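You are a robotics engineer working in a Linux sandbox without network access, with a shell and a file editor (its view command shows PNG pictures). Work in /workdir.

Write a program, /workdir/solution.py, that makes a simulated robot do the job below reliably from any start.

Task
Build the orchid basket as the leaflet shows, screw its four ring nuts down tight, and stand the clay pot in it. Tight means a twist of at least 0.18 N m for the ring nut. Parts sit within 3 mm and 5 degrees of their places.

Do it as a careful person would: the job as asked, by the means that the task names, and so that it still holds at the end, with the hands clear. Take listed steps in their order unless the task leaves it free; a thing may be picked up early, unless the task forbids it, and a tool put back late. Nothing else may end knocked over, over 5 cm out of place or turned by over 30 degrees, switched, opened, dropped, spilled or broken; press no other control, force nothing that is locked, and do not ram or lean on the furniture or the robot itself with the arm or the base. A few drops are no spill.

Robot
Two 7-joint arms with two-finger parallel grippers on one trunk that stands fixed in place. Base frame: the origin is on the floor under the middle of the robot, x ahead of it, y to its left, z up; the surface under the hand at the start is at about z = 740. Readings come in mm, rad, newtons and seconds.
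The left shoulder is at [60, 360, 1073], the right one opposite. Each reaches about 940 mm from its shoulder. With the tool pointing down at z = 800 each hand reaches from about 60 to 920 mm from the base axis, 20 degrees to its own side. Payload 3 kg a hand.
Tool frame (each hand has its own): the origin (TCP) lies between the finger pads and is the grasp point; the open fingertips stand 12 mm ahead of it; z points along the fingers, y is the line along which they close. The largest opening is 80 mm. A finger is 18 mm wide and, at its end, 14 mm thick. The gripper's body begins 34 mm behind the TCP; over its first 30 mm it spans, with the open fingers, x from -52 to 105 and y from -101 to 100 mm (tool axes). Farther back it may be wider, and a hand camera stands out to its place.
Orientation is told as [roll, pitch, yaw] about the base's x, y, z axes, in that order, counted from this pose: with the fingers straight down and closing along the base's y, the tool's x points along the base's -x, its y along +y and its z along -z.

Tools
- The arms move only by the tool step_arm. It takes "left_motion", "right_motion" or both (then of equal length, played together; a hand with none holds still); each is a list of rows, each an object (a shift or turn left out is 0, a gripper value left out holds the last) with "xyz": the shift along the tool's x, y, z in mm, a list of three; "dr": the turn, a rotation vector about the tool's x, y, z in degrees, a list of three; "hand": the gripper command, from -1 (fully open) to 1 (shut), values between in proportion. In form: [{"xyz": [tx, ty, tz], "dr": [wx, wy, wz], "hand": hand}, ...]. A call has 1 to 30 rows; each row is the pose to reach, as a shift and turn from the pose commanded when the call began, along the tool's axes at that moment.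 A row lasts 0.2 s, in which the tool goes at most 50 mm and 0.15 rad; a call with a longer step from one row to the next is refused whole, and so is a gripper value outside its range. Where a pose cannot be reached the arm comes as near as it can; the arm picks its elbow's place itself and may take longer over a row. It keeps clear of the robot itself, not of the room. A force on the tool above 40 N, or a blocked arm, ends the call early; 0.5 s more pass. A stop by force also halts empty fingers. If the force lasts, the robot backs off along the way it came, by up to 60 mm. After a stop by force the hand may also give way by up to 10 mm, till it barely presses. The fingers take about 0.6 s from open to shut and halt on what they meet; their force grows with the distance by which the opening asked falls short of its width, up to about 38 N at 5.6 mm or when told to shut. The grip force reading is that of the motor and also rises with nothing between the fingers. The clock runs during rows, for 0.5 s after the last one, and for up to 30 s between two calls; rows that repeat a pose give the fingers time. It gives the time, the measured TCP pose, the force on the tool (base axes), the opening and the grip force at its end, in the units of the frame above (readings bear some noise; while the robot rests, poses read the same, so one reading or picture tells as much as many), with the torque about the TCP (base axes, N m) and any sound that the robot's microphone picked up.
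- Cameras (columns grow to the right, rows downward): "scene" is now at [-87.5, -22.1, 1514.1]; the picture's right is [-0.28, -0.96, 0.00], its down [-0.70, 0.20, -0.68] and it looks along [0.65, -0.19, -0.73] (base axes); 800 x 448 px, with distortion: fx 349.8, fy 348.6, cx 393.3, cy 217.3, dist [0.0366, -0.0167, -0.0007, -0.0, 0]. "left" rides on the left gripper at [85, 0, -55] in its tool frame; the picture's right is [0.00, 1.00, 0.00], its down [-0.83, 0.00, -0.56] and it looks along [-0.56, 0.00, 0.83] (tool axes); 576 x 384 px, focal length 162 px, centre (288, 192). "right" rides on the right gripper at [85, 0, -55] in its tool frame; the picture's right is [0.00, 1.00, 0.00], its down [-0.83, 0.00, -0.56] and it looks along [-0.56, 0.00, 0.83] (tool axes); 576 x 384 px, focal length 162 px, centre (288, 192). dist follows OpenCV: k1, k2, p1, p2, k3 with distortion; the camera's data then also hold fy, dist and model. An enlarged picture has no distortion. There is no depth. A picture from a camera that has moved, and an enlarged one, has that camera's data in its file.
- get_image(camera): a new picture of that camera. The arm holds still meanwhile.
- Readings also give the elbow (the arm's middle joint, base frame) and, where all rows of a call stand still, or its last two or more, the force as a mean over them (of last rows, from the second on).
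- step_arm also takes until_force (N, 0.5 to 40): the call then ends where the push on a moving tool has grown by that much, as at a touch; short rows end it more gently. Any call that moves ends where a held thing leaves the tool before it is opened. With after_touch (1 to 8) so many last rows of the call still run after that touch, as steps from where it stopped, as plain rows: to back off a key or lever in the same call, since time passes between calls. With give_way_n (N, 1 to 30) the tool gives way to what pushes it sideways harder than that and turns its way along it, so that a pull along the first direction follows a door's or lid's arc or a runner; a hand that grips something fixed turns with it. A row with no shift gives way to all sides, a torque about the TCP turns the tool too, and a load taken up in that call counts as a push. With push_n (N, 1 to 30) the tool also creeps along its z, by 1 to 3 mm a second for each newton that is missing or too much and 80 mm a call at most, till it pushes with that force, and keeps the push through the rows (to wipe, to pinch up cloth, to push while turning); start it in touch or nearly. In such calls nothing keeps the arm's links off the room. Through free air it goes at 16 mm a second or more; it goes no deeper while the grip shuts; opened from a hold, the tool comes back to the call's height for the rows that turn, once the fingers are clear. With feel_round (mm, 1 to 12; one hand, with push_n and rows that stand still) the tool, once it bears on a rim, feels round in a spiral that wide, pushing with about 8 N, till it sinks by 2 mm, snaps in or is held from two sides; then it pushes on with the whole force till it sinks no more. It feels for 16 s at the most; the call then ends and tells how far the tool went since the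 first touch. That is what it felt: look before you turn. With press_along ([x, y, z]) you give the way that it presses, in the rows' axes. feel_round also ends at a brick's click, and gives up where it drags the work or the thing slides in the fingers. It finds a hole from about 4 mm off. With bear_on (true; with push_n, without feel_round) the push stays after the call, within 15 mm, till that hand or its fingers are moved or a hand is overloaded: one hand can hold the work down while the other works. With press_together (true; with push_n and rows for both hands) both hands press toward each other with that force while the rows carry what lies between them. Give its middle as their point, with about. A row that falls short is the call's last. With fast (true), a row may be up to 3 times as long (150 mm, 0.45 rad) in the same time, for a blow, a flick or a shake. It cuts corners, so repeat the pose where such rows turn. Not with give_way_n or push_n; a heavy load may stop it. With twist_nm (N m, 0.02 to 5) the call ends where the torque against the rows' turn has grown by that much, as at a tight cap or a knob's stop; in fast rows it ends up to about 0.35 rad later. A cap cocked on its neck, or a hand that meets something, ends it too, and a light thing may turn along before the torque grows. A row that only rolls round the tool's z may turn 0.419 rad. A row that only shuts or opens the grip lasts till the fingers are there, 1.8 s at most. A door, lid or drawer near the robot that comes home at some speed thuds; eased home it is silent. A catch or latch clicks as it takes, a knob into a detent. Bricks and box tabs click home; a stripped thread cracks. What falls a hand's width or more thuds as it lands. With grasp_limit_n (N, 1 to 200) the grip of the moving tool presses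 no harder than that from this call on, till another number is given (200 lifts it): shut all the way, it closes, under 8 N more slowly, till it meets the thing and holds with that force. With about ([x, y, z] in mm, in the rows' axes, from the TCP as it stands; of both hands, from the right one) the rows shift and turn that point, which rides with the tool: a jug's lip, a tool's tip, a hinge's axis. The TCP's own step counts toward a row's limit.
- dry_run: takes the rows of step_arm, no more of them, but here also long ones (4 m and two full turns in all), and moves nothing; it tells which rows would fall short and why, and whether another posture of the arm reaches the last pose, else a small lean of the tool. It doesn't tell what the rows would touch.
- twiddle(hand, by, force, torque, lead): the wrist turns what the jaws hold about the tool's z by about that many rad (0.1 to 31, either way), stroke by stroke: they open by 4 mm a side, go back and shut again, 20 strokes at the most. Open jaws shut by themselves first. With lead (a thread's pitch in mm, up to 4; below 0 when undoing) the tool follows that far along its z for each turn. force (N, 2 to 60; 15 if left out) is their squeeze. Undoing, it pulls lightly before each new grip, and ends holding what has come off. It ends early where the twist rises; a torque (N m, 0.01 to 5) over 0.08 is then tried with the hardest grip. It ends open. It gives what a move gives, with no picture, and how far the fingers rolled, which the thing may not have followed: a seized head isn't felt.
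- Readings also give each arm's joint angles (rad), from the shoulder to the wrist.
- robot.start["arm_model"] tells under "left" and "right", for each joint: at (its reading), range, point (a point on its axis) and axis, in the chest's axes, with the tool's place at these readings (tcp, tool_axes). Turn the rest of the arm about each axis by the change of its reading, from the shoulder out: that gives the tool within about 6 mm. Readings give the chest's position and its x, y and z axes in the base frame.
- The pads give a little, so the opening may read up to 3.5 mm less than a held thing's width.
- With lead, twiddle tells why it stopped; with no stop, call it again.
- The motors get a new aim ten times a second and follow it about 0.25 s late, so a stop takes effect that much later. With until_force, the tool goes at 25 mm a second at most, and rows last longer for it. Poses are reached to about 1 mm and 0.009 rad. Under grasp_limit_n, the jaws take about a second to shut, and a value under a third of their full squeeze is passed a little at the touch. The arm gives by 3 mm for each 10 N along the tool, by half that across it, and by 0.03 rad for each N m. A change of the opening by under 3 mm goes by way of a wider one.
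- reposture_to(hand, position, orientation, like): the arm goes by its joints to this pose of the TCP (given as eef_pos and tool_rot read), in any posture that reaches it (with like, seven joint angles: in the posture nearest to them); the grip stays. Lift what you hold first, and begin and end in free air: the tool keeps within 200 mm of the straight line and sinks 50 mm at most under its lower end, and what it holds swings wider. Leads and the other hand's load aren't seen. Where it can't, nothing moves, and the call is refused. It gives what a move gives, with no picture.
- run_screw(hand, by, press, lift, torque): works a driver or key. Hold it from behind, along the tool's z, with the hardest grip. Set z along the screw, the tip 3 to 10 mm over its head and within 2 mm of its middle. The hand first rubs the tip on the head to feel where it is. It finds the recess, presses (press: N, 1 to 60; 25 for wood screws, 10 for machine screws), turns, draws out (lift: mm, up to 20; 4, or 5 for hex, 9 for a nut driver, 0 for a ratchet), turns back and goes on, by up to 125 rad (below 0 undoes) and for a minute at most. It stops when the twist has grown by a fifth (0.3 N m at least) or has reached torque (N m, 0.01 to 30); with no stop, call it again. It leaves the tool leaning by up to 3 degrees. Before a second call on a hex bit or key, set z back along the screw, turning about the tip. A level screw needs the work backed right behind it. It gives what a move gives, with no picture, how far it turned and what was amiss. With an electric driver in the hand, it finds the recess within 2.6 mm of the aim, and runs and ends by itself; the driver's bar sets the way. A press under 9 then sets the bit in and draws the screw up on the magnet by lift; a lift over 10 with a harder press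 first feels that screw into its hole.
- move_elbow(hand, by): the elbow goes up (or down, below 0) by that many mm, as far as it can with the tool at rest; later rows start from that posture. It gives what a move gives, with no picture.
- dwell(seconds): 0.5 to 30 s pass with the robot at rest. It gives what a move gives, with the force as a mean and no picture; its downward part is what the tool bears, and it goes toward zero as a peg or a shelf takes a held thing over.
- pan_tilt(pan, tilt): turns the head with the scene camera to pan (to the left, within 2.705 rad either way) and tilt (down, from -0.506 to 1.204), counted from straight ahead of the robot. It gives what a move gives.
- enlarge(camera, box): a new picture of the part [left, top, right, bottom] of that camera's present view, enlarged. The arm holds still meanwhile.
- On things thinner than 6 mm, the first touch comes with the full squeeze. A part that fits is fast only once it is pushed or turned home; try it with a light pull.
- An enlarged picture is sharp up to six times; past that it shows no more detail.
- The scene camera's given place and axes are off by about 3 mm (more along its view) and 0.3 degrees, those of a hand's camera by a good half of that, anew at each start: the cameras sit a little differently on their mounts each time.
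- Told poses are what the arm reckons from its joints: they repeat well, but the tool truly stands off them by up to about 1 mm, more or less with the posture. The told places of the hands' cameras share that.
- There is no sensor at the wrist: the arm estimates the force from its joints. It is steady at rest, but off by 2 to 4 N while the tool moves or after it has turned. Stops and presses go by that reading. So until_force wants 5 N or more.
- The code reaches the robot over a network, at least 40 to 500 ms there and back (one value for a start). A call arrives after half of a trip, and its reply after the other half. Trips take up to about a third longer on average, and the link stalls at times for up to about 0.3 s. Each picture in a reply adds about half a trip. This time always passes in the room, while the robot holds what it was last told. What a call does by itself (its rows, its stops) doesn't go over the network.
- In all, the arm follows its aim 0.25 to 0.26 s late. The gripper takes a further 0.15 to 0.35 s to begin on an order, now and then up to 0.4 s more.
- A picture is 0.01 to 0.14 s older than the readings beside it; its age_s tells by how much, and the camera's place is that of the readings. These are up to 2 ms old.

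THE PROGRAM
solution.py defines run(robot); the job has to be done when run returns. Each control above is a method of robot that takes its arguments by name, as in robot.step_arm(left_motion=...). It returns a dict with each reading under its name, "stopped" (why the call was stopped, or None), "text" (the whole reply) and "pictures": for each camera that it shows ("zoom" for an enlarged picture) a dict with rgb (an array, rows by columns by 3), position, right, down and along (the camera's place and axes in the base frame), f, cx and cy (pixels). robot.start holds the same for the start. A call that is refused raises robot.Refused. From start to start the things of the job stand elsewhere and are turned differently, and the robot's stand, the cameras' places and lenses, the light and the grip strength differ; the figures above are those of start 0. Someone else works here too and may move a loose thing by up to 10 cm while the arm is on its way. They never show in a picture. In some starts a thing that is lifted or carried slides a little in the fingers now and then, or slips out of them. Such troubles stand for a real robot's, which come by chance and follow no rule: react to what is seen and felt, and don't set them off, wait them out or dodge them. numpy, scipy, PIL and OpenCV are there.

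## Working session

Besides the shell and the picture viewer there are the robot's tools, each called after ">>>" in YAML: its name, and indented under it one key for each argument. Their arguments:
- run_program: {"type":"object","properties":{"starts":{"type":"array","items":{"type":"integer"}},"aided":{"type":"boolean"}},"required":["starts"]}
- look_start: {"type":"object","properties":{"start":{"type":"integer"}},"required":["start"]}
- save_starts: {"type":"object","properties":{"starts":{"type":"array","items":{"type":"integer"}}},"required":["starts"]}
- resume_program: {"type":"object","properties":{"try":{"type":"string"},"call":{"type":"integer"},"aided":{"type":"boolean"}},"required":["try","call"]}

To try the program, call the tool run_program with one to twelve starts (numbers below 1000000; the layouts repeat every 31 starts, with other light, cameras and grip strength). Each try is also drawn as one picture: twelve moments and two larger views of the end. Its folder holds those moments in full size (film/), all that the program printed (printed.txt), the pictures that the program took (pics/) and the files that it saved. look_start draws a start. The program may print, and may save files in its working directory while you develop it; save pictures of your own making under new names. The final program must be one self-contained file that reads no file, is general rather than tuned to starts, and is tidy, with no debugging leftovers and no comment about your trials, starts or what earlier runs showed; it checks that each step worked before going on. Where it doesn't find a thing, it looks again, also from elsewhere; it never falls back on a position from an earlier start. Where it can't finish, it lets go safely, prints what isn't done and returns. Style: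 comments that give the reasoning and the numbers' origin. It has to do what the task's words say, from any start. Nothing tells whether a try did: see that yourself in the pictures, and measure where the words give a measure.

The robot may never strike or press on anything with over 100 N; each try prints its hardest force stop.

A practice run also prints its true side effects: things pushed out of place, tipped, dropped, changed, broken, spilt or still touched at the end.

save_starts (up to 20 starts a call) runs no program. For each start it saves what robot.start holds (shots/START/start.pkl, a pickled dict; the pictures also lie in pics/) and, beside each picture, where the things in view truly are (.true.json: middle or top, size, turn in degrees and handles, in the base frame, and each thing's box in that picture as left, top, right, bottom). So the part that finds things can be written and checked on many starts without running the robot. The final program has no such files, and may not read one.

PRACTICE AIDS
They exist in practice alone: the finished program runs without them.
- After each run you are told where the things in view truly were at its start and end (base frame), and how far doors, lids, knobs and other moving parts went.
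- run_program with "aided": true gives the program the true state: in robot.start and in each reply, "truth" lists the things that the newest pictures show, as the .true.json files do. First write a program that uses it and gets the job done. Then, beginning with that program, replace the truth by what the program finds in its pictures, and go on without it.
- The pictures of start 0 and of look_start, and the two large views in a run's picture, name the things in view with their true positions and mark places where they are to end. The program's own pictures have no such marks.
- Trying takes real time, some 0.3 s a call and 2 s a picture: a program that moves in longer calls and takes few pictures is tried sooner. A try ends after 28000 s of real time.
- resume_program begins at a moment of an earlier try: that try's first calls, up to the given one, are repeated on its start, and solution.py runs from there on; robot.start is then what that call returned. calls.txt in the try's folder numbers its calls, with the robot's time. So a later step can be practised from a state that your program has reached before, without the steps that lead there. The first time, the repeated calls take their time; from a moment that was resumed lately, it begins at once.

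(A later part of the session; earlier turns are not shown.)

>>> run_program:
  starts: [148,149,150,151,152,153,154,162,163,164,165,166]
  aided: true

```text
start 148: the program ran to its end; ended at 1698 s after 785 calls; force stops 0; side effects: none; picture: runs/035_start148/film.png
truly, at the start (base frame, mm): basket floor middle [750.0, -110.0, 792.0], turned -90.0 degrees; dark slat middle [548.0, 68.0, 748.0], turned -167.0 degrees; dark slat middle [676.0, 153.0, 748.0], turned -82.0 degrees; pale slat middle [550.0, -204.0, 748.0], turned 8.0 degrees; pale slat middle [634.0, -366.0, 748.0], turned -83.0 degrees; dark slat middle [519.0, -62.0, 748.0], turned -67.0 degrees; dark slat middle [784.0, 122.0, 748.0], turned -86.0 degrees; pale slat middle [715.0, -372.0, 748.0], turned -70.0 degrees; pale slat middle [867.0, -177.0, 748.0], turned -81.0 degrees; dark slat middle [830.0, 126.0, 748.0], turned -85.0 degrees; dark slat middle [884.0, 111.0, 748.0], turned -96.0 degrees; clay pot middle [930.0, -427.0, 785.0], turned 121.0 degrees; ring nut middle [732.0, 62.0, 761.0], turned 139.0 degrees; ring nut middle [603.0, -1.0, 761.0], turned -123.0 degrees; ring nut middle [769.0, -223.0, 761.0], turned 34.0 degrees; ring nut middle [628.0, -79.0, 761.0], turned 27.0 degrees
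truly, at the end (base frame, mm): basket floor middle [449.0, 127.0, 792.0], turned -144.0 degrees; dark slat middle [502.0, 165.0, 796.0], turned 126.0 degrees; dark slat middle [395.0, 88.0, 764.0], turned -54.0 degrees; pale slat middle [488.0, 73.0, 780.0], turned -144.0 degrees; pale slat middle [410.0, 180.0, 780.0], turned 36.0 degrees; dark slat middle [503.0, 166.0, 764.0], turned 126.0 degrees; dark slat middle [396.0, 88.0, 796.0], turned -54.0 degrees; pale slat middle [488.0, 74.0, 812.0], turned 36.0 degrees; pale slat middle [410.0, 180.0, 812.0], turned 36.0 degrees; dark slat middle [502.0, 165.0, 828.0], turned -54.0 degrees; dark slat middle [396.0, 88.0, 828.0], turned -54.0 degrees; clay pot middle [448.0, 128.0, 809.0], turned -112.0 degrees; ring nut middle [541.0, 112.0, 857.0], turned 117.0 degrees; ring nut middle [357.0, 142.0, 857.0], turned -84.0 degrees; ring nut middle [464.0, 219.0, 857.0], turned 108.0 degrees; ring nut middle [434.0, 35.0, 857.0], turned 84.0 degrees
The basket is built.

start 149: the program ran to its end; ended at 1585 s after 798 calls; force stops 0; side effects: none; picture: runs/035_start149/film.png
truly, at the start (base frame, mm): basket floor middle [692.0, -141.0, 792.0], turned 91.0 degrees; dark slat middle [552.0, 260.0, 748.0], turned 32.0 degrees; dark slat middle [596.0, 111.0, 748.0], turned -83.0 degrees; pale slat middle [406.0, -281.0, 748.0], turned 112.0 degrees; pale slat middle [576.0, -287.0, 748.0], turned -98.0 degrees; dark slat middle [684.0, 156.0, 748.0], turned 110.0 degrees; dark slat middle [471.0, -11.0, 748.0], turned 71.0 degrees; pale slat middle [677.0, -375.0, 748.0], turned -87.0 degrees; pale slat middle [730.0, -325.0, 748.0], turned -96.0 degrees; dark slat middle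 [764.0, 75.0, 748.0], turned -97.0 degrees; dark slat middle [869.0, 213.0, 748.0], turned 163.0 degrees; clay pot middle [815.0, -335.0, 785.0], turned 90.0 degrees; ring nut middle [807.0, -162.0, 761.0], turned 77.0 degrees; ring nut middle [815.0, -61.0, 761.0], turned 78.0 degrees; ring nut middle [606.0, -24.0, 761.0], turned 10.0 degrees; ring nut middle [510.0, -248.0, 761.0], turned 64.0 degrees
truly, at the end (base frame, mm): basket floor middle [420.0, -8.0, 792.0], turned 34.0 degrees; dark slat middle [474.0, 29.0, 796.0], turned -56.0 degrees; dark slat middle [474.0, 29.0, 764.0], turned -56.0 degrees; pale slat middle [456.0, -63.0, 780.0], turned 34.0 degrees; pale slat middle [382.0, 46.0, 780.0], turned -146.0 degrees; dark slat middle [365.0, -45.0, 796.0], turned -56.0 degrees; dark slat middle [365.0, -45.0, 764.0], turned -56.0 degrees; pale slat middle [456.0, -63.0, 812.0], turned -146.0 degrees; pale slat middle [382.0, 46.0, 812.0], turned -146.0 degrees; dark slat middle [365.0, -45.0, 828.0], turned 124.0 degrees; dark slat middle [474.0, 29.0, 828.0], turned 124.0 degrees; clay pot middle [419.0, -9.0, 809.0], turned -146.0 degrees; ring nut middle [328.0, 9.0, 857.0], turned 86.0 degrees; ring nut middle [511.0, -26.0, 857.0], turned 96.0 degrees; ring nut middle [402.0, -100.0, 857.0], turned -103.0 degrees; ring nut middle [437.0, 83.0, 857.0], turned 105.0 degrees
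The basket is built.

start 150: the program ran to its end; ended at 1587 s after 864 calls; force stops 0; side effects: none; picture: runs/035_start150/film.png
truly, at the start (base frame, mm): basket floor middle [623.0, -164.0, 792.0], turned -100.0 degrees; dark slat middle [525.0, 65.0, 748.0], turned -90.0 degrees; dark slat middle [713.0, 38.0, 748.0], turned 89.0 degrees; pale slat middle [407.0, -411.0, 748.0], turned -143.0 degrees; pale slat middle [549.0, -361.0, 748.0], turned -60.0 degrees; dark slat middle [427.0, -247.0, 748.0], turned -80.0 degrees; dark slat middle [619.0, 78.0, 748.0], turned -105.0 degrees; pale slat middle [626.0, -380.0, 748.0], turned -89.0 degrees; pale slat middle [689.0, -406.0, 748.0], turned -96.0 degrees; dark slat middle [768.0, 99.0, 748.0], turned -103.0 degrees; dark slat middle [560.0, 24.0, 748.0], turned -88.0 degrees; clay pot middle [836.0, -442.0, 785.0], turned -73.0 degrees; ring nut middle [394.0, -66.0, 761.0], turned 72.0 degrees; ring nut middle [464.0, 65.0, 761.0], turned -30.0 degrees; ring nut middle [483.0, -17.0, 761.0], turned 123.0 degrees; ring nut middle [772.0, -39.0, 761.0], turned -115.0 degrees
truly, at the end (base frame, mm): basket floor middle [531.0, -96.0, 792.0], turned -143.0 degrees; dark slat middle [478.0, -136.0, 796.0], turned 127.0 degrees; dark slat middle [478.0, -136.0, 764.0], turned 127.0 degrees; pale slat middle [570.0, -148.0, 812.0], turned 37.0 degrees; pale slat middle [491.0, -44.0, 780.0], turned -143.0 degrees; dark slat middle [479.0, -136.0, 828.0], turned 127.0 degrees; dark slat middle [583.0, -56.0, 764.0], turned -53.0 degrees; pale slat middle [570.0, -149.0, 780.0], turned 37.0 degrees; pale slat middle [491.0, -43.0, 812.0], turned 37.0 degrees; dark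 slat middle [583.0, -56.0, 828.0], turned -53.0 degrees; dark slat middle [583.0, -56.0, 796.0], turned -53.0 degrees; clay pot middle [529.0, -95.0, 809.0], turned -127.0 degrees; ring nut middle [438.0, -83.0, 857.0], turned 92.0 degrees; ring nut middle [544.0, -4.0, 857.0], turned 81.0 degrees; ring nut middle [518.0, -188.0, 857.0], turned -101.0 degrees; ring nut middle [623.0, -109.0, 857.0], turned -84.0 degrees
The basket is built.

start 151: the program ran to its end; ended at 1403 s after 807 calls; force stops 0; side effects: none; picture: runs/035_start151/film.png
truly, at the start (base frame, mm): basket floor middle [702.0, -129.0, 792.0], turned -173.0 degrees; dark slat middle [588.0, 75.0, 748.0], turned -89.0 degrees; dark slat middle [639.0, 107.0, 748.0], turned -98.0 degrees; pale slat middle [524.0, -422.0, 748.0], turned -50.0 degrees; pale slat middle [627.0, -366.0, 748.0], turned -98.0 degrees; dark slat middle [716.0, 78.0, 748.0], turned -70.0 degrees; dark slat middle [462.0, -6.0, 748.0], turned -133.0 degrees; pale slat middle [683.0, -339.0, 748.0], turned -93.0 degrees; pale slat middle [725.0, -335.0, 748.0], turned -90.0 degrees; dark slat middle [787.0, 93.0, 748.0], turned -87.0 degrees; dark slat middle [835.0, 140.0, 748.0], turned -92.0 degrees; clay pot middle [806.0, -359.0, 785.0], turned 83.0 degrees; ring nut middle [562.0, -182.0, 761.0], turned 142.0 degrees; ring nut middle [547.0, -300.0, 761.0], turned 40.0 degrees; ring nut middle [630.0, 231.0, 761.0], turned 80.0 degrees; ring nut middle [503.0, -146.0, 761.0], turned 114.0 degrees
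truly, at the end (base frame, mm): basket floor middle [447.0, 2.0, 792.0], turned 149.0 degrees; dark slat middle [503.0, -33.0, 796.0], turned -121.0 degrees; dark slat middle [390.0, 36.0, 764.0], turned -121.0 degrees; pale slat middle [481.0, 58.0, 780.0], turned -31.0 degrees; pale slat middle [413.0, -55.0, 780.0], turned 149.0 degrees; dark slat middle [390.0, 36.0, 796.0], turned -121.0 degrees; dark slat middle [503.0, -32.0, 764.0], turned -121.0 degrees; pale slat middle [413.0, -55.0, 812.0], turned -31.0 degrees; pale slat middle [481.0, 58.0, 812.0], turned -31.0 degrees; dark slat middle [503.0, -33.0, 828.0], turned -121.0 degrees; dark slat middle [390.0, 36.0, 828.0], turned -121.0 degrees; clay pot middle [447.0, 1.0, 809.0], turned 141.0 degrees; ring nut middle [424.0, 92.0, 857.0], turned -58.0 degrees; ring nut middle [356.0, -21.0, 857.0], turned 112.0 degrees; ring nut middle [537.0, 24.0, 857.0], turned 128.0 degrees; ring nut middle [469.0, -89.0, 857.0], turned 93.0 degrees
The basket is built.

start 152: the program ran to its end; ended at 1424 s after 789 calls; force stops 0; side effects: none; picture: runs/035_start152/film.png
truly, at the start (base frame, mm): basket floor middle [763.0, -159.0, 792.0], turned -88.0 degrees; dark slat middle [501.0, -85.0, 748.0], turned -167.0 degrees; dark slat middle [654.0, 21.0, 748.0], turned -74.0 degrees; pale slat middle [445.0, -293.0, 748.0], turned 3.0 degrees; pale slat middle [677.0, -442.0, 748.0], turned -98.0 degrees; dark slat middle [717.0, 129.0, 748.0], turned -87.0 degrees; dark slat middle [780.0, 26.0, 748.0], turned -92.0 degrees; pale slat middle [729.0, -352.0, 748.0], turned -86.0 degrees; pale slat middle [805.0, -349.0, 748.0], turned -81.0 degrees; dark slat middle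 [825.0, 65.0, 748.0], turned -90.0 degrees; dark slat middle [866.0, 11.0, 748.0], turned 91.0 degrees; clay pot middle [915.0, -447.0, 785.0], turned -127.0 degrees; ring nut middle [637.0, 171.0, 761.0], turned 3.0 degrees; ring nut middle [597.0, -424.0, 761.0], turned -142.0 degrees; ring nut middle [604.0, -161.0, 761.0], turned 0.0 degrees; ring nut middle [496.0, 15.0, 761.0], turned 80.0 degrees
truly, at the end (base frame, mm): basket floor middle [449.0, 129.0, 792.0], turned -158.0 degrees; dark slat middle [387.0, 105.0, 764.0], turned -68.0 degrees; dark slat middle [510.0, 154.0, 764.0], turned -68.0 degrees; pale slat middle [425.0, 190.0, 812.0], turned -158.0 degrees; pale slat middle [473.0, 68.0, 812.0], turned 22.0 degrees; dark slat middle [510.0, 153.0, 796.0], turned -68.0 degrees; dark slat middle [388.0, 105.0, 796.0], turned -68.0 degrees; pale slat middle [473.0, 68.0, 780.0], turned 22.0 degrees; pale slat middle [424.0, 191.0, 780.0], turned 22.0 degrees; dark slat middle [510.0, 153.0, 828.0], turned -68.0 degrees; dark slat middle [388.0, 105.0, 828.0], turned 112.0 degrees; clay pot middle [449.0, 130.0, 809.0], turned -15.0 degrees; ring nut middle [412.0, 43.0, 857.0], turned 89.0 degrees; ring nut middle [535.0, 92.0, 857.0], turned -84.0 degrees; ring nut middle [486.0, 215.0, 857.0], turned 77.0 degrees; ring nut middle [364.0, 166.0, 857.0], turned 75.0 degrees
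Trying again: the dark part is not where it was
The basket is built.

start 153: the program ran to its end; ended at 1391 s after 784 calls; force stops 0; side effects: none; picture: runs/035_start153/film.png
truly, at the start (base frame, mm): basket floor middle [715.0, -203.0, 792.0], turned -93.0 degrees; dark slat middle [461.0, 116.0, 748.0], turned 154.0 degrees; dark slat middle [620.0, -21.0, 748.0], turned -82.0 degrees; pale slat middle [428.0, -393.0, 748.0], turned 129.0 degrees; pale slat middle [538.0, -414.0, 748.0], turned -98.0 degrees; dark slat middle [451.0, -175.0, 748.0], turned 88.0 degrees; dark slat middle [683.0, -7.0, 748.0], turned 80.0 degrees; pale slat middle [624.0, -422.0, 748.0], turned -94.0 degrees; pale slat middle [713.0, -400.0, 748.0], turned -77.0 degrees; dark slat middle [749.0, 114.0, 748.0], turned -96.0 degrees; dark slat middle [822.0, 15.0, 748.0], turned -108.0 degrees; clay pot middle [809.0, -439.0, 785.0], turned 96.0 degrees; ring nut middle [404.0, 29.0, 761.0], turned -153.0 degrees; ring nut middle [499.0, -271.0, 761.0], turned 67.0 degrees; ring nut middle [751.0, -75.0, 761.0], turned -28.0 degrees; ring nut middle [500.0, -210.0, 761.0], turned 6.0 degrees
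truly, at the end (base frame, mm): basket floor middle [445.0, 87.0, 792.0], turned -119.0 degrees; dark slat middle [413.0, 29.0, 764.0], turned 151.0 degrees; dark slat middle [477.0, 145.0, 764.0], turned -29.0 degrees; pale slat middle [502.0, 55.0, 812.0], turned 61.0 degrees; pale slat middle [502.0, 55.0, 780.0], turned 61.0 degrees; dark slat middle [413.0, 29.0, 796.0], turned 151.0 degrees; dark slat middle [477.0, 145.0, 796.0], turned 151.0 degrees; pale slat middle [387.0, 119.0, 780.0], turned 61.0 degrees; pale slat middle [387.0, 119.0, 812.0], turned 61.0 degrees; dark slat middle [476.0, 144.0, 828.0], turned -29.0 degrees; dark slat middle [413.0, 29.0, 828.0], turned -29.0 degrees; clay pot middle [445.0, 85.0, 809.0], turned 66.0 degrees; ring nut middle [535.0, 113.0, 857.0], turned 146.0 degrees; ring nut middle [419.0, 176.0, 857.0], turned 137.0 degrees; ring nut middle [355.0, 61.0, 857.0], turned 126.0 degrees; ring nut middle [471.0, -3.0, 857.0], turned 98.0 degrees
The basket is built.

start 154: the program ran to its end; ended at 1369 s after 798 calls; force stops 0; side effects: none; picture: runs/035_start154/film.png
truly, at the start (base frame, mm): basket floor middle [635.0, -85.0, 792.0], turned -99.0 degrees; dark slat middle [463.0, 235.0, 748.0], turned -93.0 degrees; dark slat middle [564.0, 121.0, 748.0], turned -74.0 degrees; pale slat middle [518.0, -235.0, 748.0], turned 91.0 degrees; pale slat middle [531.0, -442.0, 748.0], turned -5.0 degrees; dark slat middle [631.0, 154.0, 748.0], turned -87.0 degrees; dark slat middle [676.0, 108.0, 748.0], turned -95.0 degrees; pale slat middle [578.0, -272.0, 748.0], turned -107.0 degrees; pale slat middle [665.0, -359.0, 748.0], turned -93.0 degrees; dark slat middle [719.0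, 108.0, 748.0], turned -92.0 degrees; dark slat middle [761.0, 27.0, 748.0], turned -95.0 degrees; clay pot middle [765.0, -335.0, 785.0], turned 90.0 degrees; ring nut middle [508.0, -31.0, 761.0], turned 0.0 degrees; ring nut middle [646.0, -211.0, 761.0], turned 122.0 degrees; ring nut middle [778.0, -208.0, 761.0], turned -125.0 degrees; ring nut middle [410.0, -84.0, 761.0], turned -4.0 degrees
truly, at the end (base frame, mm): basket floor middle [438.0, -17.0, 792.0], turned -125.0 degrees; dark slat middle [400.0, -71.0, 764.0], turned -35.0 degrees; dark slat middle [476.0, 37.0, 764.0], turned -35.0 degrees; pale slat middle [492.0, -55.0, 780.0], turned 55.0 degrees; pale slat middle [385.0, 21.0, 812.0], turned 55.0 degrees; dark slat middle [476.0, 37.0, 796.0], turned -35.0 degrees; dark slat middle [400.0, -71.0, 796.0], turned -35.0 degrees; pale slat middle [384.0, 21.0, 780.0], turned -125.0 degrees; pale slat middle [492.0, -54.0, 812.0], turned -125.0 degrees; dark slat middle [476.0, 37.0, 828.0], turned -35.0 degrees; dark slat middle [401.0, -71.0, 828.0], turned -35.0 degrees; clay pot middle [438.0, -17.0, 809.0], turned 55.0 degrees; ring nut middle [422.0, 75.0, 857.0], turned 125.0 degrees; ring nut middle [455.0, -109.0, 857.0], turned -63.0 degrees; ring nut middle [346.0, -33.0, 857.0], turned -45.0 degrees; ring nut middle [530.0, -1.0, 857.0], turned -41.0 degrees
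The basket is built.

start 162: the program ran to its end; ended at 1518 s after 871 calls; force stops 0; side effects: none; picture: runs/035_start162/film.png
truly, at the start (base frame, mm): basket floor middle [638.0, -99.0, 792.0], turned -84.0 degrees; dark slat middle [530.0, 148.0, 748.0], turned -84.0 degrees; dark slat middle [587.0, 91.0, 748.0], turned -88.0 degrees; pale slat middle [770.0, -202.0, 748.0], turned 90.0 degrees; pale slat middle [570.0, -336.0, 748.0], turned -93.0 degrees; dark slat middle [648.0, 88.0, 748.0], turned 108.0 degrees; dark slat middle [472.0, 156.0, 748.0], turned 83.0 degrees; pale slat middle [618.0, -335.0, 748.0], turned -96.0 degrees; pale slat middle [696.0, -292.0, 748.0], turned -76.0 degrees; dark slat middle [723.0, 142.0, 748.0], turned -86.0 degrees; dark slat middle [770.0, 140.0, 748.0], turned -86.0 degrees; clay pot middle [812.0, -431.0, 785.0], turned 165.0 degrees; ring nut middle [467.0, -108.0, 761.0], turned 48.0 degrees; ring nut middle [426.0, -170.0, 761.0], turned -127.0 degrees; ring nut middle [469.0, -348.0, 761.0], turned 30.0 degrees; ring nut middle [500.0, -198.0, 761.0], turned 77.0 degrees
truly, at the end (base frame, mm): basket floor middle [463.0, -37.0, 792.0], turned -139.0 degrees; dark slat middle [414.0, -81.0, 796.0], turned 131.0 degrees; dark slat middle [414.0, -81.0, 764.0], turned 131.0 degrees; pale slat middle [507.0, -87.0, 812.0], turned 41.0 degrees; pale slat middle [420.0, 12.0, 780.0], turned 41.0 degrees; dark slat middle [513.0, 6.0, 796.0], turned -49.0 degrees; dark slat middle [513.0, 6.0, 764.0], turned -49.0 degrees; pale slat middle [507.0, -87.0, 780.0], turned -139.0 degrees; pale slat middle [420.0, 12.0, 812.0], turned 41.0 degrees; dark slat middle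 [414.0, -81.0, 828.0], turned 131.0 degrees; dark slat middle [513.0, 6.0, 828.0], turned 131.0 degrees; clay pot middle [463.0, -39.0, 809.0], turned -62.0 degrees; ring nut middle [370.0, -31.0, 857.0], turned -93.0 degrees; ring nut middle [469.0, 56.0, 857.0], turned -80.0 degrees; ring nut middle [556.0, -43.0, 857.0], turned 104.0 degrees; ring nut middle [457.0, -130.0, 857.0], turned 72.0 degrees
Trying again: the nut part slipped out of the fingers
Trying again: the slat has slid in the fingers
Trying again: the nut has slid in the fingers
The basket is built.

start 163: the program ran to its end; ended at 1543 s after 829 calls; force stops 1, the hardest at 40 N; side effects: none; picture: runs/035_start163/film.png
truly, at the start (base frame, mm): basket floor middle [697.0, -94.0, 792.0], turned -83.0 degrees; dark slat middle [505.0, 133.0, 748.0], turned -74.0 degrees; dark slat middle [575.0, 150.0, 748.0], turned -82.0 degrees; pale slat middle [532.0, -349.0, 748.0], turned -92.0 degrees; pale slat middle [573.0, -293.0, 748.0], turned -88.0 degrees; dark slat middle [637.0, 120.0, 748.0], turned -89.0 degrees; dark slat middle [675.0, 118.0, 748.0], turned -88.0 degrees; pale slat middle [436.0, -270.0, 748.0], turned 61.0 degrees; pale slat middle [647.0, -368.0, 748.0], turned 113.0 degrees; dark slat middle [733.0, 130.0, 748.0], turned -94.0 degrees; dark slat middle [778.0, 109.0, 748.0], turned -91.0 degrees; clay pot middle [804.0, -419.0, 785.0], turned -128.0 degrees; ring nut middle [632.0, -217.0, 761.0], turned -88.0 degrees; ring nut middle [419.0, 170.0, 761.0], turned -16.0 degrees; ring nut middle [555.0, -135.0, 761.0], turned 131.0 degrees; ring nut middle [437.0, -103.0, 761.0], turned -23.0 degrees
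truly, at the end (base frame, mm): basket floor middle [513.0, -48.0, 792.0], turned -144.0 degrees; dark slat middle [460.0, -87.0, 764.0], turned 126.0 degrees; dark slat middle [460.0, -87.0, 796.0], turned 126.0 degrees; pale slat middle [552.0, -101.0, 780.0], turned 36.0 degrees; pale slat middle [474.0, 5.0, 780.0], turned -144.0 degrees; dark slat middle [566.0, -9.0, 764.0], turned 126.0 degrees; dark slat middle [566.0, -10.0, 796.0], turned -54.0 degrees; pale slat middle [551.0, -101.0, 812.0], turned -144.0 degrees; pale slat middle [474.0, 5.0, 812.0], turned -144.0 degrees; dark slat middle [460.0, -87.0, 828.0], turned 126.0 degrees; dark slat middle [566.0, -9.0, 828.0], turned -54.0 degrees; clay pot middle [511.0, -49.0, 809.0], turned -2.0 degrees; ring nut middle [499.0, -140.0, 857.0], turned -112.0 degrees; ring nut middle [605.0, -62.0, 857.0], turned 87.0 degrees; ring nut middle [421.0, -34.0, 857.0], turned -109.0 degrees; ring nut middle [527.0, 44.0, 857.0], turned -107.0 degrees
Trying again: the nut part did not come down on the table
Trying again: the nut part did not come down on the table
Trying again: the right arm was stopped (stopped in row 1 (right hand): the force on the tool passed its limit at 40 N (the readings are from after the stop); the commanded pose is now the measured one)
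The basket is built.

start 164: the program ran to its end; ended at 1394 s after 786 calls; force stops 0; side effects: none; picture: runs/035_start164/film.png
truly, at the start (base frame, mm): basket floor middle [665.0, -155.0, 792.0], turned -78.0 degrees; dark slat middle [420.0, 55.0, 748.0], turned -69.0 degrees; dark slat middle [623.0, 45.0, 748.0], turned 158.0 degrees; pale slat middle [568.0, -427.0, 748.0], turned -97.0 degrees; pale slat middle [371.0, -335.0, 748.0], turned -67.0 degrees; dark slat middle [475.0, -144.0, 748.0], turned -48.0 degrees; dark slat middle [729.0, 74.0, 748.0], turned -91.0 degrees; pale slat middle [650.0, -461.0, 748.0], turned 63.0 degrees; pale slat middle [747.0, -418.0, 748.0], turned -88.0 degrees; dark slat middle [780.0, 48.0, 748.0], turned -89.0 degrees; dark slat middle [824.0, 55.0, 748.0], turned -88.0 degrees; clay pot middle [890.0, -468.0, 785.0], turned 31.0 degrees; ring nut middle [615.0, 168.0, 761.0], turned -140.0 degrees; ring nut middle [505.0, -301.0, 761.0], turned -88.0 degrees; ring nut middle [668.0, -280.0, 761.0], turned 5.0 degrees; ring nut middle [814.0, -101.0, 761.0], turned -27.0 degrees
truly, at the end (base frame, mm): basket floor middle [415.0, 67.0, 792.0], turned -141.0 degrees; dark slat middle [364.0, 26.0, 796.0], turned 129.0 degrees; dark slat middle [364.0, 26.0, 764.0], turned -51.0 degrees; pale slat middle [374.0, 118.0, 780.0], turned 39.0 degrees; pale slat middle [374.0, 118.0, 812.0], turned -141.0 degrees; dark slat middle [466.0, 109.0, 764.0], turned 129.0 degrees; dark slat middle [466.0, 109.0, 796.0], turned 129.0 degrees; pale slat middle [457.0, 16.0, 812.0], turned 39.0 degrees; pale slat middle [457.0, 16.0, 780.0], turned 39.0 degrees; dark slat middle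 [364.0, 26.0, 828.0], turned 129.0 degrees; dark slat middle [466.0, 109.0, 828.0], turned 129.0 degrees; clay pot middle [414.0, 68.0, 809.0], turned 159.0 degrees; ring nut middle [323.0, 77.0, 857.0], turned -102.0 degrees; ring nut middle [425.0, 160.0, 857.0], turned -79.0 degrees; ring nut middle [406.0, -26.0, 857.0], turned 84.0 degrees; ring nut middle [508.0, 58.0, 857.0], turned 100.0 degrees
The basket is built.

start 165: the program ran to its end; ended at 1426 s after 872 calls; force stops 0; side effects: none; picture: runs/035_start165/film.png
truly, at the start (base frame, mm): basket floor middle [644.0, -181.0, 792.0], turned -106.0 degrees; dark slat middle [537.0, 74.0, 748.0], turned 93.0 degrees; dark slat middle [420.0, -11.0, 748.0], turned -76.0 degrees; pale slat middle [535.0, -399.0, 748.0], turned -87.0 degrees; pale slat middle [404.0, -379.0, 748.0], turned -109.0 degrees; dark slat middle [586.0, 102.0, 748.0], turned 96.0 degrees; dark slat middle [641.0, 82.0, 748.0], turned -97.0 degrees; pale slat middle [651.0, -337.0, 748.0], turned -173.0 degrees; pale slat middle [767.0, -277.0, 748.0], turned -89.0 degrees; dark slat middle [706.0, 77.0, 748.0], turned -79.0 degrees; dark slat middle [881.0, 142.0, 748.0], turned -149.0 degrees; clay pot middle [809.0, -443.0, 785.0], turned -36.0 degrees; ring nut middle [409.0, -197.0, 761.0], turned -138.0 degrees; ring nut middle [677.0, -50.0, 761.0], turned -161.0 degrees; ring nut middle [498.0, -85.0, 761.0], turned -96.0 degrees; ring nut middle [492.0, -245.0, 761.0], turned -102.0 degrees
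truly, at the end (base frame, mm): basket floor middle [438.0, -13.0, 792.0], turned -146.0 degrees; dark slat middle [383.0, -50.0, 764.0], turned 125.0 degrees; dark slat middle [492.0, 24.0, 828.0], turned -56.0 degrees; pale slat middle [400.0, 41.0, 780.0], turned -145.0 degrees; pale slat middle [475.0, -67.0, 812.0], turned -145.0 degrees; dark slat middle [492.0, 25.0, 764.0], turned 125.0 degrees; dark slat middle [492.0, 24.0, 796.0], turned -56.0 degrees; pale slat middle [475.0, -67.0, 780.0], turned -145.0 degrees; pale slat middle [400.0, 41.0, 812.0], turned -146.0 degrees; dark slat middle [383.0, -50.0, 796.0], turned -55.0 degrees; dark slat middle [384.0, -51.0, 828.0], turned 125.0 degrees; clay pot middle [438.0, -14.0, 809.0], turned 88.0 degrees; ring nut middle [346.0, 4.0, 857.0], turned -68.0 degrees; ring nut middle [530.0, -30.0, 857.0], turned -66.0 degrees; ring nut middle [455.0, 79.0, 857.0], turned -65.0 degrees; ring nut middle [421.0, -105.0, 857.0], turned -84.0 degrees
Trying again: the hand met something on its way down to the pale part
The basket is built.

start 166: the program ran to its end; ended at 1562 s after 874 calls; force stops 1, the hardest at 40 N; side effects: none; picture: runs/035_start166/film.png
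truly, at the start (base frame, mm): basket floor middle [640.0, -93.0, 792.0], turned 104.0 degrees; dark slat middle [537.0, 160.0, 748.0], turned -100.0 degrees; dark slat middle [625.0, 115.0, 748.0], turned -90.0 degrees; pale slat middle [504.0, -386.0, 748.0], turned -66.0 degrees; pale slat middle [615.0, -380.0, 748.0], turned -103.0 degrees; dark slat middle [679.0, 133.0, 748.0], turned -97.0 degrees; dark slat middle [741.0, 147.0, 748.0], turned -98.0 degrees; pale slat middle [680.0, -377.0, 748.0], turned -94.0 degrees; pale slat middle [800.0, -240.0, 748.0], turned -98.0 degrees; dark slat middle [592.0, 155.0, 748.0], turned -88.0 degrees; dark slat middle [804.0, 162.0, 748.0], turned 95.0 degrees; clay pot middle [835.0, -413.0, 785.0], turned 115.0 degrees; ring nut middle [761.0, -78.0, 761.0], turned -108.0 degrees; ring nut middle [793.0, 13.0, 761.0], turned -8.0 degrees; ring nut middle [433.0, -51.0, 761.0], turned 163.0 degrees; ring nut middle [575.0, -263.0, 761.0], turned -31.0 degrees
truly, at the end (base frame, mm): basket floor middle [502.0, -36.0, 792.0], turned 49.0 degrees; dark slat middle [459.0, -85.0, 764.0], turned 139.0 degrees; dark slat middle [545.0, 14.0, 828.0], turned 139.0 degrees; pale slat middle [452.0, 8.0, 780.0], turned -131.0 degrees; pale slat middle [552.0, -79.0, 780.0], turned -131.0 degrees; dark slat middle [545.0, 14.0, 764.0], turned 139.0 degrees; dark slat middle [459.0, -85.0, 796.0], turned 139.0 degrees; pale slat middle [453.0, 8.0, 812.0], turned 49.0 degrees; pale slat middle [552.0, -79.0, 812.0], turned -131.0 degrees; dark slat middle [460.0, -86.0, 828.0], turned 139.0 degrees; dark slat middle [545.0, 14.0, 796.0], turned -41.0 degrees; clay pot middle [503.0, -37.0, 809.0], turned -105.0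 degrees; ring nut middle [509.0, -129.0, 857.0], turned -103.0 degrees; ring nut middle [595.0, -30.0, 857.0], turned -88.0 degrees; ring nut middle [409.0, -42.0, 857.0], turned 80.0 degrees; ring nut middle [496.0, 57.0, 857.0], turned 95.0 degrees
Trying again: the nut part did not come down on the table
Trying again: the right arm did not arrive (stopped in row 11 (right hand): the held thing left the tool; the commanded pose is now the measured one)
Trying again: the nut part did not come down on the table
The basket is built.
```

```bash
cd /workdir/runs; for s in 035_*/; do echo -n "${s:9:3}: "; grep TIGHT $s/log.txt | sed -E 's/.*nut advanced ([-0-9.na]+) basket turned ([-0-9.na]+) \[([0-9.]+),.* ([0-9.]+)\]/n\1 b\2 o\3>\4 |/' | tr '\n' ' '; echo; done; grep -H -E "HARDEST|REPOSTURE|DRIFT" 035_*/log.txt | cut -c10-230 | head -40; grep -l leant 035_*/calls.log
```

```text
148: n-0.0 b4.0 o5.8>7.4 | n-0.0 b5.0 o5.8>7.0 | n-0.0 b5.0 o5.8>7.4 | n1.0 b6.0 o5.8>7.0 | 
149: n1.0 b5.0 o5.8>7.0 | n1.0 b5.0 o5.8>7.0 | n-0.0 b6.0 o5.8>7.5 | n1.0 b7.0 o5.8>7.0 | 
150: n1.0 b1.0 o5.9>8.0 | n1.0 b-0.0 o5.9>8.0 | n-0.0 b2.0 o5.9>8.4 | n1.0 b4.0 o5.9>7.3 | 
151: n-0.0 b1.0 o5.7>8.1 | n-0.0 b3.0 o5.7>7.4 | n-0.0 b6.0 o5.7>6.9 | n1.0 b4.0 o5.7>7.1 | 
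152: n-0.0 b2.0 o5.6>8.1 | n-0.0 b6.0 o5.9>6.7 | n1.0 b5.0 o5.9>6.7 | n-0.0 b7.0 o5.9>7.3 | 
153: n1.0 b1.0 o5.8>8.3 | n-0.0 b-0.0 o5.8>8.3 | n1.0 b-0.0 o5.8>9.0 | n-0.0 b1.0 o5.8>8.3 | 
154: n1.0 b-0.0 o5.8>8.5 | n-0.0 b1.0 o6.0>7.8 | n-0.0 b1.0 o6.0>7.7 | n-0.0 b1.0 o5.8>8.0 | 
162: n1.0 b4.0 o5.8>7.0 | n-0.0 b8.0 o5.8>6.1 | n-0.0 b7.0 o5.8>7.0 | n1.0 b6.0 o5.8>6.7 | 
163: n1.0 b6.0 o5.8>7.0 | n1.0 b2.0 o5.8>8.2 | n1.0 b5.0 o5.8>7.0 | n-0.0 b7.0 o5.8>7.0 | 
164: n1.0 b6.0 o5.8>7.0 | n-0.0 b8.0 o5.8>6.1 | n1.0 b6.0 o5.8>6.8 | n1.0 b6.0 o5.8>7.4 | 
165: n1.0 b-0.0 o5.8>8.5 | n-0.0 b10.0 o5.8>5.8 | n-0.0 b1.0 o5.8>8.1 | n-1.0 b5.0 o5.8>7.1 | 
166: n1.0 b1.0 o5.9>7.8 | n1.0 b4.0 o5.9>7.8 | n-0.0 b6.0 o5.9>7.1 | n-0.0 b6.0 o5.7>6.9 | 
148/log.txt:79 REPOSTURE True right 0.14 [-0.15, -0.06, 0.82, 2.4, 0.06, 0.78, -1.36] [0.22, -0.04, 0.46, 2.4, 0.03, 0.78, -1.35] [0.08, -0.05, 0.6, 2.4, 0.04, 0.78, -1.35]
150/log.txt:38 REPOSTURE False right 0.35 [-0.03, 0.04, 0.62, 2.43, -0.05, 0.69, 1.48] [0.61, 0.03, -0.01, 2.44, 0.0, 0.68, 1.44] [0.26, 0.03, 0.34, 2.44, -0.02, 0.68, 1.46]
150/log.txt:100 REPOSTURE True right 0.07 [-0.72, -0.35, 1.07, 2.51, 0.41, 0.84, -1.66] [0.4, -0.17, -0.06, 2.52, -0.01, 0.79, -1.35] [0.33, -0.17, 0.01, 2.52, 0.0, 0.79, -1.37]
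150/log.txt:257 REPOSTURE True right 0.12 [-0.0, -0.06, -0.16, 2.71, -0.09, 0.47, -2.13] [-0.84, -0.08, 0.7, 2.71, 0.04, 0.47, -2.22] [-0.73, -0.08, 0.58, 2.71, 0.02, 0.47, -2.21]
151/log.txt:71 REPOSTURE False left 0.80 [1.24, -0.02, -0.86, 2.64, -0.02, 0.51, -1.93] [0.44, -0.01, -0.06, 2.63, -0.0, 0.52, -1.94] [1.24, -0.02, -0.86, 2.64, -0.03, 0.51, -1.92]
151/log.txt:75 REPOSTURE False left 0.44 [1.26, 0.02, -0.82, 2.6, 0.03, 0.52, -1.78] [0.47, 0.02, -0.03, 2.6, 0.0, 0.53, -1.76] [0.91, 0.02, -0.47, 2.6, 0.01, 0.52, -1.77]
151/log.txt:360 REPOSTURE True right 0.17 [0.74, 0.07, -0.34, 2.48, 0.04, 0.6, -2.27] [0.04, 0.07, 0.35, 2.48, -0.04, 0.6, -2.22] [0.21, 0.07, 0.18, 2.48, -0.02, 0.6, -2.22]
152/log.txt:187 REPOSTURE True right 0.07 [-0.07, -0.06, 0.23, 2.7, -0.06, 0.48, -2.04] [0.5, -0.06, -0.36, 2.7, -0.13, 0.48, -1.98] [0.43, -0.06, -0.29, 2.7, -0.12, 0.48, -1.99]
153/log.txt:399 REPOSTURE True right 0.13 [0.91, 0.06, -0.42, 2.48, 0.05, 0.6, -2.57] [0.18, 0.06, 0.3, 2.49, -0.03, 0.6, -2.51] [0.31, 0.06, 0.17, 2.48, -0.02, 0.6, -2.52]
154/log.txt:53 REPOSTURE False right 0.23 [0.73, -0.02, 0.03, 2.65, -0.0, 0.51, 1.7] [0.05, -0.03, 0.71, 2.65, 0.04, 0.51, 1.67] [0.28, -0.02, 0.48, 2.65, 0.02, 0.51, 1.69]
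154/log.txt:92 REPOSTURE False left 0.26 [0.51, 0.01, -0.06, 2.6, 0.02, 0.52, -0.8] [0.77, 0.01, -0.33, 2.6, 0.01, 0.53, -0.78] [0.51, 0.01, -0.06, 2.6, 0.01, 0.53, -0.79]
154/log.txt:94 REPOSTURE False left 0.24 [0.48, -0.0, -0.09, 2.62, -0.0, 0.52, -0.96] [0.73, -0.01, -0.33, 2.62, -0.0, 0.52, -0.96] [0.48, -0.0, -0.09, 2.62, -0.0, 0.52, -0.96]
154/log.txt:96 REPOSTURE False left 0.22 [0.45, -0.02, -0.11, 2.65, -0.0, 0.52, -1.14] [0.68, -0.02, -0.33, 2.65, -0.01, 0.52, -1.13] [0.45, -0.02, -0.11, 2.65, -0.01, 0.52, -1.14]
154/log.txt:99 REPOSTURE True left 0.12 [0.43, -0.04, -0.14, 2.67, -0.01, 0.51, -1.33] [-0.04, -0.04, 0.34, 2.66, 0.02, 0.51, -1.35] [0.07, -0.04, 0.22, 2.66, 0.01, 0.51, -1.34]
162/log.txt:20 REPOSTURE True right 0.17 [0.38, -0.05, 0.1, 2.69, 0.01, 0.51, -0.51] [0.81, -0.06, -0.34, 2.69, -0.04, 0.51, -0.48] [0.64, -0.05, -0.17, 2.69, -0.02, 0.51, -0.49]
162/log.txt:435 REPOSTURE True right 0.07 [0.62, 0.13, -0.05, 2.23, 0.01, 0.78, -1.95] [0.01, 0.15, 0.57, 2.24, -0.11, 0.78, -1.87] [0.07, 0.14, 0.5, 2.24, -0.09, 0.78, -1.88]
162/log.txt:870 REPOSTURE True right 0.08 [0.73, 0.06, -0.05, 2.3, 0.0, 0.78, -0.04] [0.38, 0.06, 0.3, 2.31, -0.03, 0.77, -0.02] [0.45, 0.06, 0.22, 2.31, -0.02, 0.77, -0.02]
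163/log.txt:216 REPOSTURE True right 0.12 [-0.6, -0.13, 0.88, 2.7, 0.01, 0.63, -0.8] [0.25, -0.08, 0.01, 2.7, -0.17, 0.63, -0.66] [0.13, -0.08, 0.12, 2.7, -0.15, 0.63, -0.68]
164/log.txt:37 REPOSTURE True right 0.06 [0.84, 0.08, -0.06, 2.51, 0.02, 0.55, 1.33] [0.17, 0.1, 0.6, 2.51, -0.11, 0.55, 1.43] [0.23, 0.1, 0.54, 2.51, -0.09, 0.55, 1.41]
165/log.txt:105 REPOSTURE True left 0.11 [1.03, -0.03, -0.66, 2.65, -0.04, 0.51, -0.32] [0.55, -0.02, -0.17, 2.65, -0.01, 0.51, -0.34] [0.66, -0.02, -0.28, 2.65, -0.01, 0.51, -0.34]
165/log.txt:209 REPOSTURE False right 0.51 [-0.11, 0.02, 0.08, 2.58, -0.44, 0.68, -0.91] [0.4, 0.01, -0.43, 2.58, -0.43, 0.68, -0.92] [-0.11, 0.01, 0.08, 2.58, -0.44, 0.68, -0.91]
165/log.txt:212 REPOSTURE False right 0.45 [-0.13, -0.01, 0.06, 2.62, -0.24, 0.58, -1.11] [0.31, -0.02, -0.39, 2.62, -0.26, 0.58, -1.1] [-0.13, -0.01, 0.06, 2.62, -0.24, 0.58, -1.11]
165/log.txt:215 REPOSTURE False right 0.37 [-0.14, -0.02, 0.04, 2.66, 0.0, 0.51, -1.34] [0.23, -0.03, -0.34, 2.66, -0.02, 0.51, -1.33] [-0.14, -0.02, 0.04, 2.66, -0.0, 0.51, -1.34]
165/log.txt:218 REPOSTURE False right 0.37 [-0.14, -0.02, 0.04, 2.66, -0.0, 0.51, -1.34] [0.23, -0.03, -0.34, 2.66, -0.02, 0.51, -1.33] [-0.14, -0.02, 0.04, 2.66, -0.0, 0.51, -1.34]
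165/log.txt:221 REPOSTURE False right 0.37 [-0.14, -0.02, 0.04, 2.66, -0.0, 0.51, -1.34] [0.23, -0.03, -0.34, 2.66, -0.02, 0.51, -1.33] [-0.14, -0.02, 0.04, 2.66, -0.0, 0.51, -1.34]
165/log.txt:224 REPOSTURE False right 0.36 [-0.15, -0.03, 0.02, 2.66, -0.0, 0.51, -1.36] [0.21, -0.04, -0.34, 2.66, -0.02, 0.51, -1.35] [-0.15, -0.03, 0.02, 2.66, -0.0, 0.51, -1.36]
165/log.txt:227 REPOSTURE False right 0.36 [-0.15, -0.03, 0.02, 2.66, -0.0, 0.51, -1.36] [0.21, -0.04, -0.34, 2.66, -0.02, 0.51, -1.35] [-0.15, -0.03, 0.02, 2.66, -0.0, 0.51, -1.36]
165/log.txt:230 REPOSTURE False right 0.36 [-0.15, -0.03, 0.02, 2.66, -0.0, 0.51, -1.36] [0.21, -0.04, -0.34, 2.66, -0.02, 0.51, -1.35] [-0.15, -0.03, 0.02, 2.66, -0.0, 0.51, -1.36]
165/log.txt:233 REPOSTURE False right 0.36 [-0.15, -0.03, 0.02, 2.66, -0.0, 0.51, -1.36] [0.21, -0.04, -0.34, 2.66, -0.02, 0.51, -1.35] [-0.15, -0.03, 0.02, 2.66, -0.0, 0.51, -1.36]
165/log.txt:235 REPOSTURE False right 0.30 [-0.13, -0.03, 0.02, 2.66, 0.3, 0.49, -1.61] [0.17, -0.03, -0.28, 2.67, 0.27, 0.49, -1.59] [-0.13, -0.03, 0.02, 2.66, 0.29, 0.49, -1.6]
165/log.txt:237 REPOSTURE False right 0.30 [-0.13, -0.03, 0.02, 2.66, 0.29, 0.49, -1.6] [0.17, -0.03, -0.28, 2.67, 0.27, 0.49, -1.59] [-0.13, -0.03, 0.02, 2.66, 0.29, 0.49, -1.6]
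165/log.txt:239 REPOSTURE False right 0.30 [-0.13, -0.03, 0.02, 2.66, 0.29, 0.49, -1.6] [0.17, -0.03, -0.28, 2.67, 0.27, 0.49, -1.59] [-0.13, -0.03, 0.02, 2.66, 0.29, 0.49, -1.6]
165/log.txt:254 REPOSTURE False right 0.43 [-0.15, 0.01, 0.07, 2.57, -0.12, 0.67, -0.44] [0.28, 0.01, -0.35, 2.57, -0.1, 0.68, -0.45] [-0.15, 0.02, 0.07, 2.57, -0.12, 0.68, -0.44]
165/log.txt:257 REPOSTURE True right 0.06 [-0.16, -0.04, 0.06, 2.67, 0.0, 0.5, -0.56] [0.23, -0.04, -0.34, 2.67, -0.02, 0.51, -0.53] [0.17, -0.04, -0.27, 2.67, -0.02, 0.5, -0.54]
166/log.txt:62 REPOSTURE True right 0.07 [-0.25, -0.23, 0.7, 2.54, 0.2, 0.79, -1.54] [0.48, -0.18, -0.04, 2.54, -0.01, 0.78, -1.38] [0.41, -0.18, 0.03, 2.54, 0.01, 0.78, -1.4]
166/log.txt:873 REPOSTURE True right 0.07 [0.78, 0.15, -0.15, 2.19, 0.02, 0.81, -0.24] [0.38, 0.15, 0.26, 2.19, -0.05, 0.81, -0.19] [0.45, 0.15, 0.18, 2.19, -0.04, 0.8, -0.2]
```

```bash
cd /workdir/runs; for s in 163 166; do grep -B7 -A3 "passed its limit" 035_start$s/calls.log | cut -c1-190; echo; done; grep -B6 -A3 "passed its limit" 035_start163/log.txt | cut -c1-160; echo; grep -B4 -A3 "met something" 035_start165/log.txt | cut -c1-160
```

```text
703 1334.6 step r 1  [422.7 -57.9 866.8] [0.  0.1 5.5] o 43.5 F [0.8 0.1 0.6] Tz 0.19  
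704 1337.0 step r 8  [423.  -58.3 867. ] [   0.    -0.1 -174.3] o 43.5 F [ 1.1 -2.1 -1. ] Tz -0.22  
705 1340.8 step r 1  [422.9 -58.2 867.2] [   0.    -0.1 -174.8] o 5.8 F [ 0.4 -1.7 -1.5] Tz -0.23  
706 1341.7 step r 1  [422.9 -58.2 867.2] [   0.    -0.1 -174.8] o 5.8 F [-2.1 -3.4  6.1] Tz -0.22  
707 1342.7 step r 1  [423.  -58.2 867.1] [  -0.1    0.1 -174.8] o 5.8 F [-3.7 -4.9 13.3] Tz -0.21  
708 1343.7 step r 1  [423.6 -58.  865.5] [   0.     0.2 -174.8] o 5.8 F [-2.6 -4.9 12. ] Tz -0.14  
709 1344.6 step r 1  [423.9 -58.  862.4] [   0.     0.3 -174.8] o 5.8 F [-0.8 -5.7 11.4] Tz -0.16  
710 1345.8 step r 1  [423.7 -57.9 860.1] [   0.     0.2 -174.7] o 5.4 F [ 1.1 -1.7 -2.2] Tz -0.22 stopped in row 1 (right hand): the force on the tool passed its limit at 40 N (the readings 
711 1347.0 step r 1  [423.7 -57.9 860. ] [   0.     0.1 -174.7] o 20.5 F [ 1.4 -2.  -2.3] Tz -0.19  
712 1348.0 step r 1  [424.  -57.9 904.7] [   0.     0.2 -174.8] o 20.5 F [ 2.2 -2.9 -3.2] Tz -0.15  
713 1353.9 step r 25  [ 575.4 -305.4 1071.2] [ 0.3 17.1  0. ] o 80.0 F [-0.3 -1.7  0.4] Tz 0.0  

431 enlarge l [162, 63, 414, 231]
432 869.2 step l 1  [326.3 -20.9 873.9] [  0.4   0.1 -18.8] o 41.6 F [-0.1  0.6  0.4] Tz 0.05  
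433 870.0 step l 1  [326.5 -20.9 874.9] [ -0.2   0.  -18.8] o 41.6 F [0.  0.3 0.3] Tz -0.03  
434 875.5 step l 3 {'un': 8.0} [326.9 -20.9 752.6] [ -0.1   0.  -18.8] o 41.6 F [-0.1  0.2  0.8] Tz 0.0  
435 877.1 step l 1  [326.9 -20.9 752.5] [ -0.1   0.  -18.8] o 29.6 F [ 0.7 -0.1  0.5] Tz 0.06  
436 878.5 step l 4  [326.6 -20.  889.8] [ -0.1   0.1 -18.8] o 29.6 F [ 1.4 -0.5 -0.8] Tz -0.26  
437 881.8 step l 11  [404.6 125.5 889.6] [   0.3    0.  -108.8] o 29.6 F [ 0.3 -0.7 -0.4] Tz -0.29  
438 888.1 step l 4 {'un': 8.0} [404.6 125.3 752.5] [   0.2    0.  -109.4] o 29.4 F [-2.7 -1.1  2.6] Tz -0.16 stopped in row 4 (left hand): the force on the tool passed its limit at 40 N (the
439 889.2 step l 1 {'un': 8.0} [404.5 125.2 752.5] [   0.1    0.  -109.4] o 29.4 F [ 0.1  1.2 -1. ] Tz 0.09 stopped in row 1 (left hand): the force on the tool changed by as much as was aske
440 890.5 step l 1  [404.5 125.3 752.4] [   0.2    0.  -109.4] o 41.6 F [ 0.7  1.5 -1.2] Tz 0.1  
441 891.9 step l 4  [404.  125.2 889.7] [   0.3   -0.1 -109.4] o 41.6 F [1.6 1.  0.2] Tz -0.07  

678    look_at_basket q 0.69 d[  0.5  -1.1 -52. ] dyaw 0.4 tilt 0
679    find_nut q 0.78 z 833.7 d[ -1.8  -0.7 -23.3] dyaw 0.0 tilt 0
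694    basket_turn 0.002 q 0.67 n 1 d[  0.3  -0.6 -52. ] dyaw 0.2 tilt 0
697    basket_turn 0.003 q 0.66 n 1 d[  0.6  -0.7 -52. ] dyaw 0.1 tilt 0
700    basket_turn -0.001 q 0.68 n 1 d[  0.6  -0.7 -52. ] dyaw 0.1 tilt 0
700    turn_home False open 5.4 turned 10.78 F [-3.2 -4.1 19.6] z 859.8
710 !! turn_home Trouble('the right arm was stopped (stopped in row 1 (right hand): the force on the tool passed its limit at 40 N (the readings are from after 
710 recover t=1345.8 real 3175
712 survey 
721    survey True {'pot': 1}[] TRUE []

274    check_slat q 0.77 [ 0.2  0.6  1.  -0.   0.2 -0. ]
274 add_slat t=469.8 real 612
274 carry_out r pale [ 766.  -278.4   91.1] o27 tilt 0 [ 706.2 -300.    91.1]
276    look_round d[ 0.1 -1.1  0. ] dyaw -0.0 tilt 0 q 0.85
283 !! carry_out Trouble('the hand met something on its way down to the pale part') q 0.85 [ 767.1 -278.1  748.    -0.     0.    91. ]
283 recover t=486.3 real 625
285 survey 
294    survey True {'dark': 2, 'pale': 1, 'nut': 4, 'pot': 1}[] TRUE []
```

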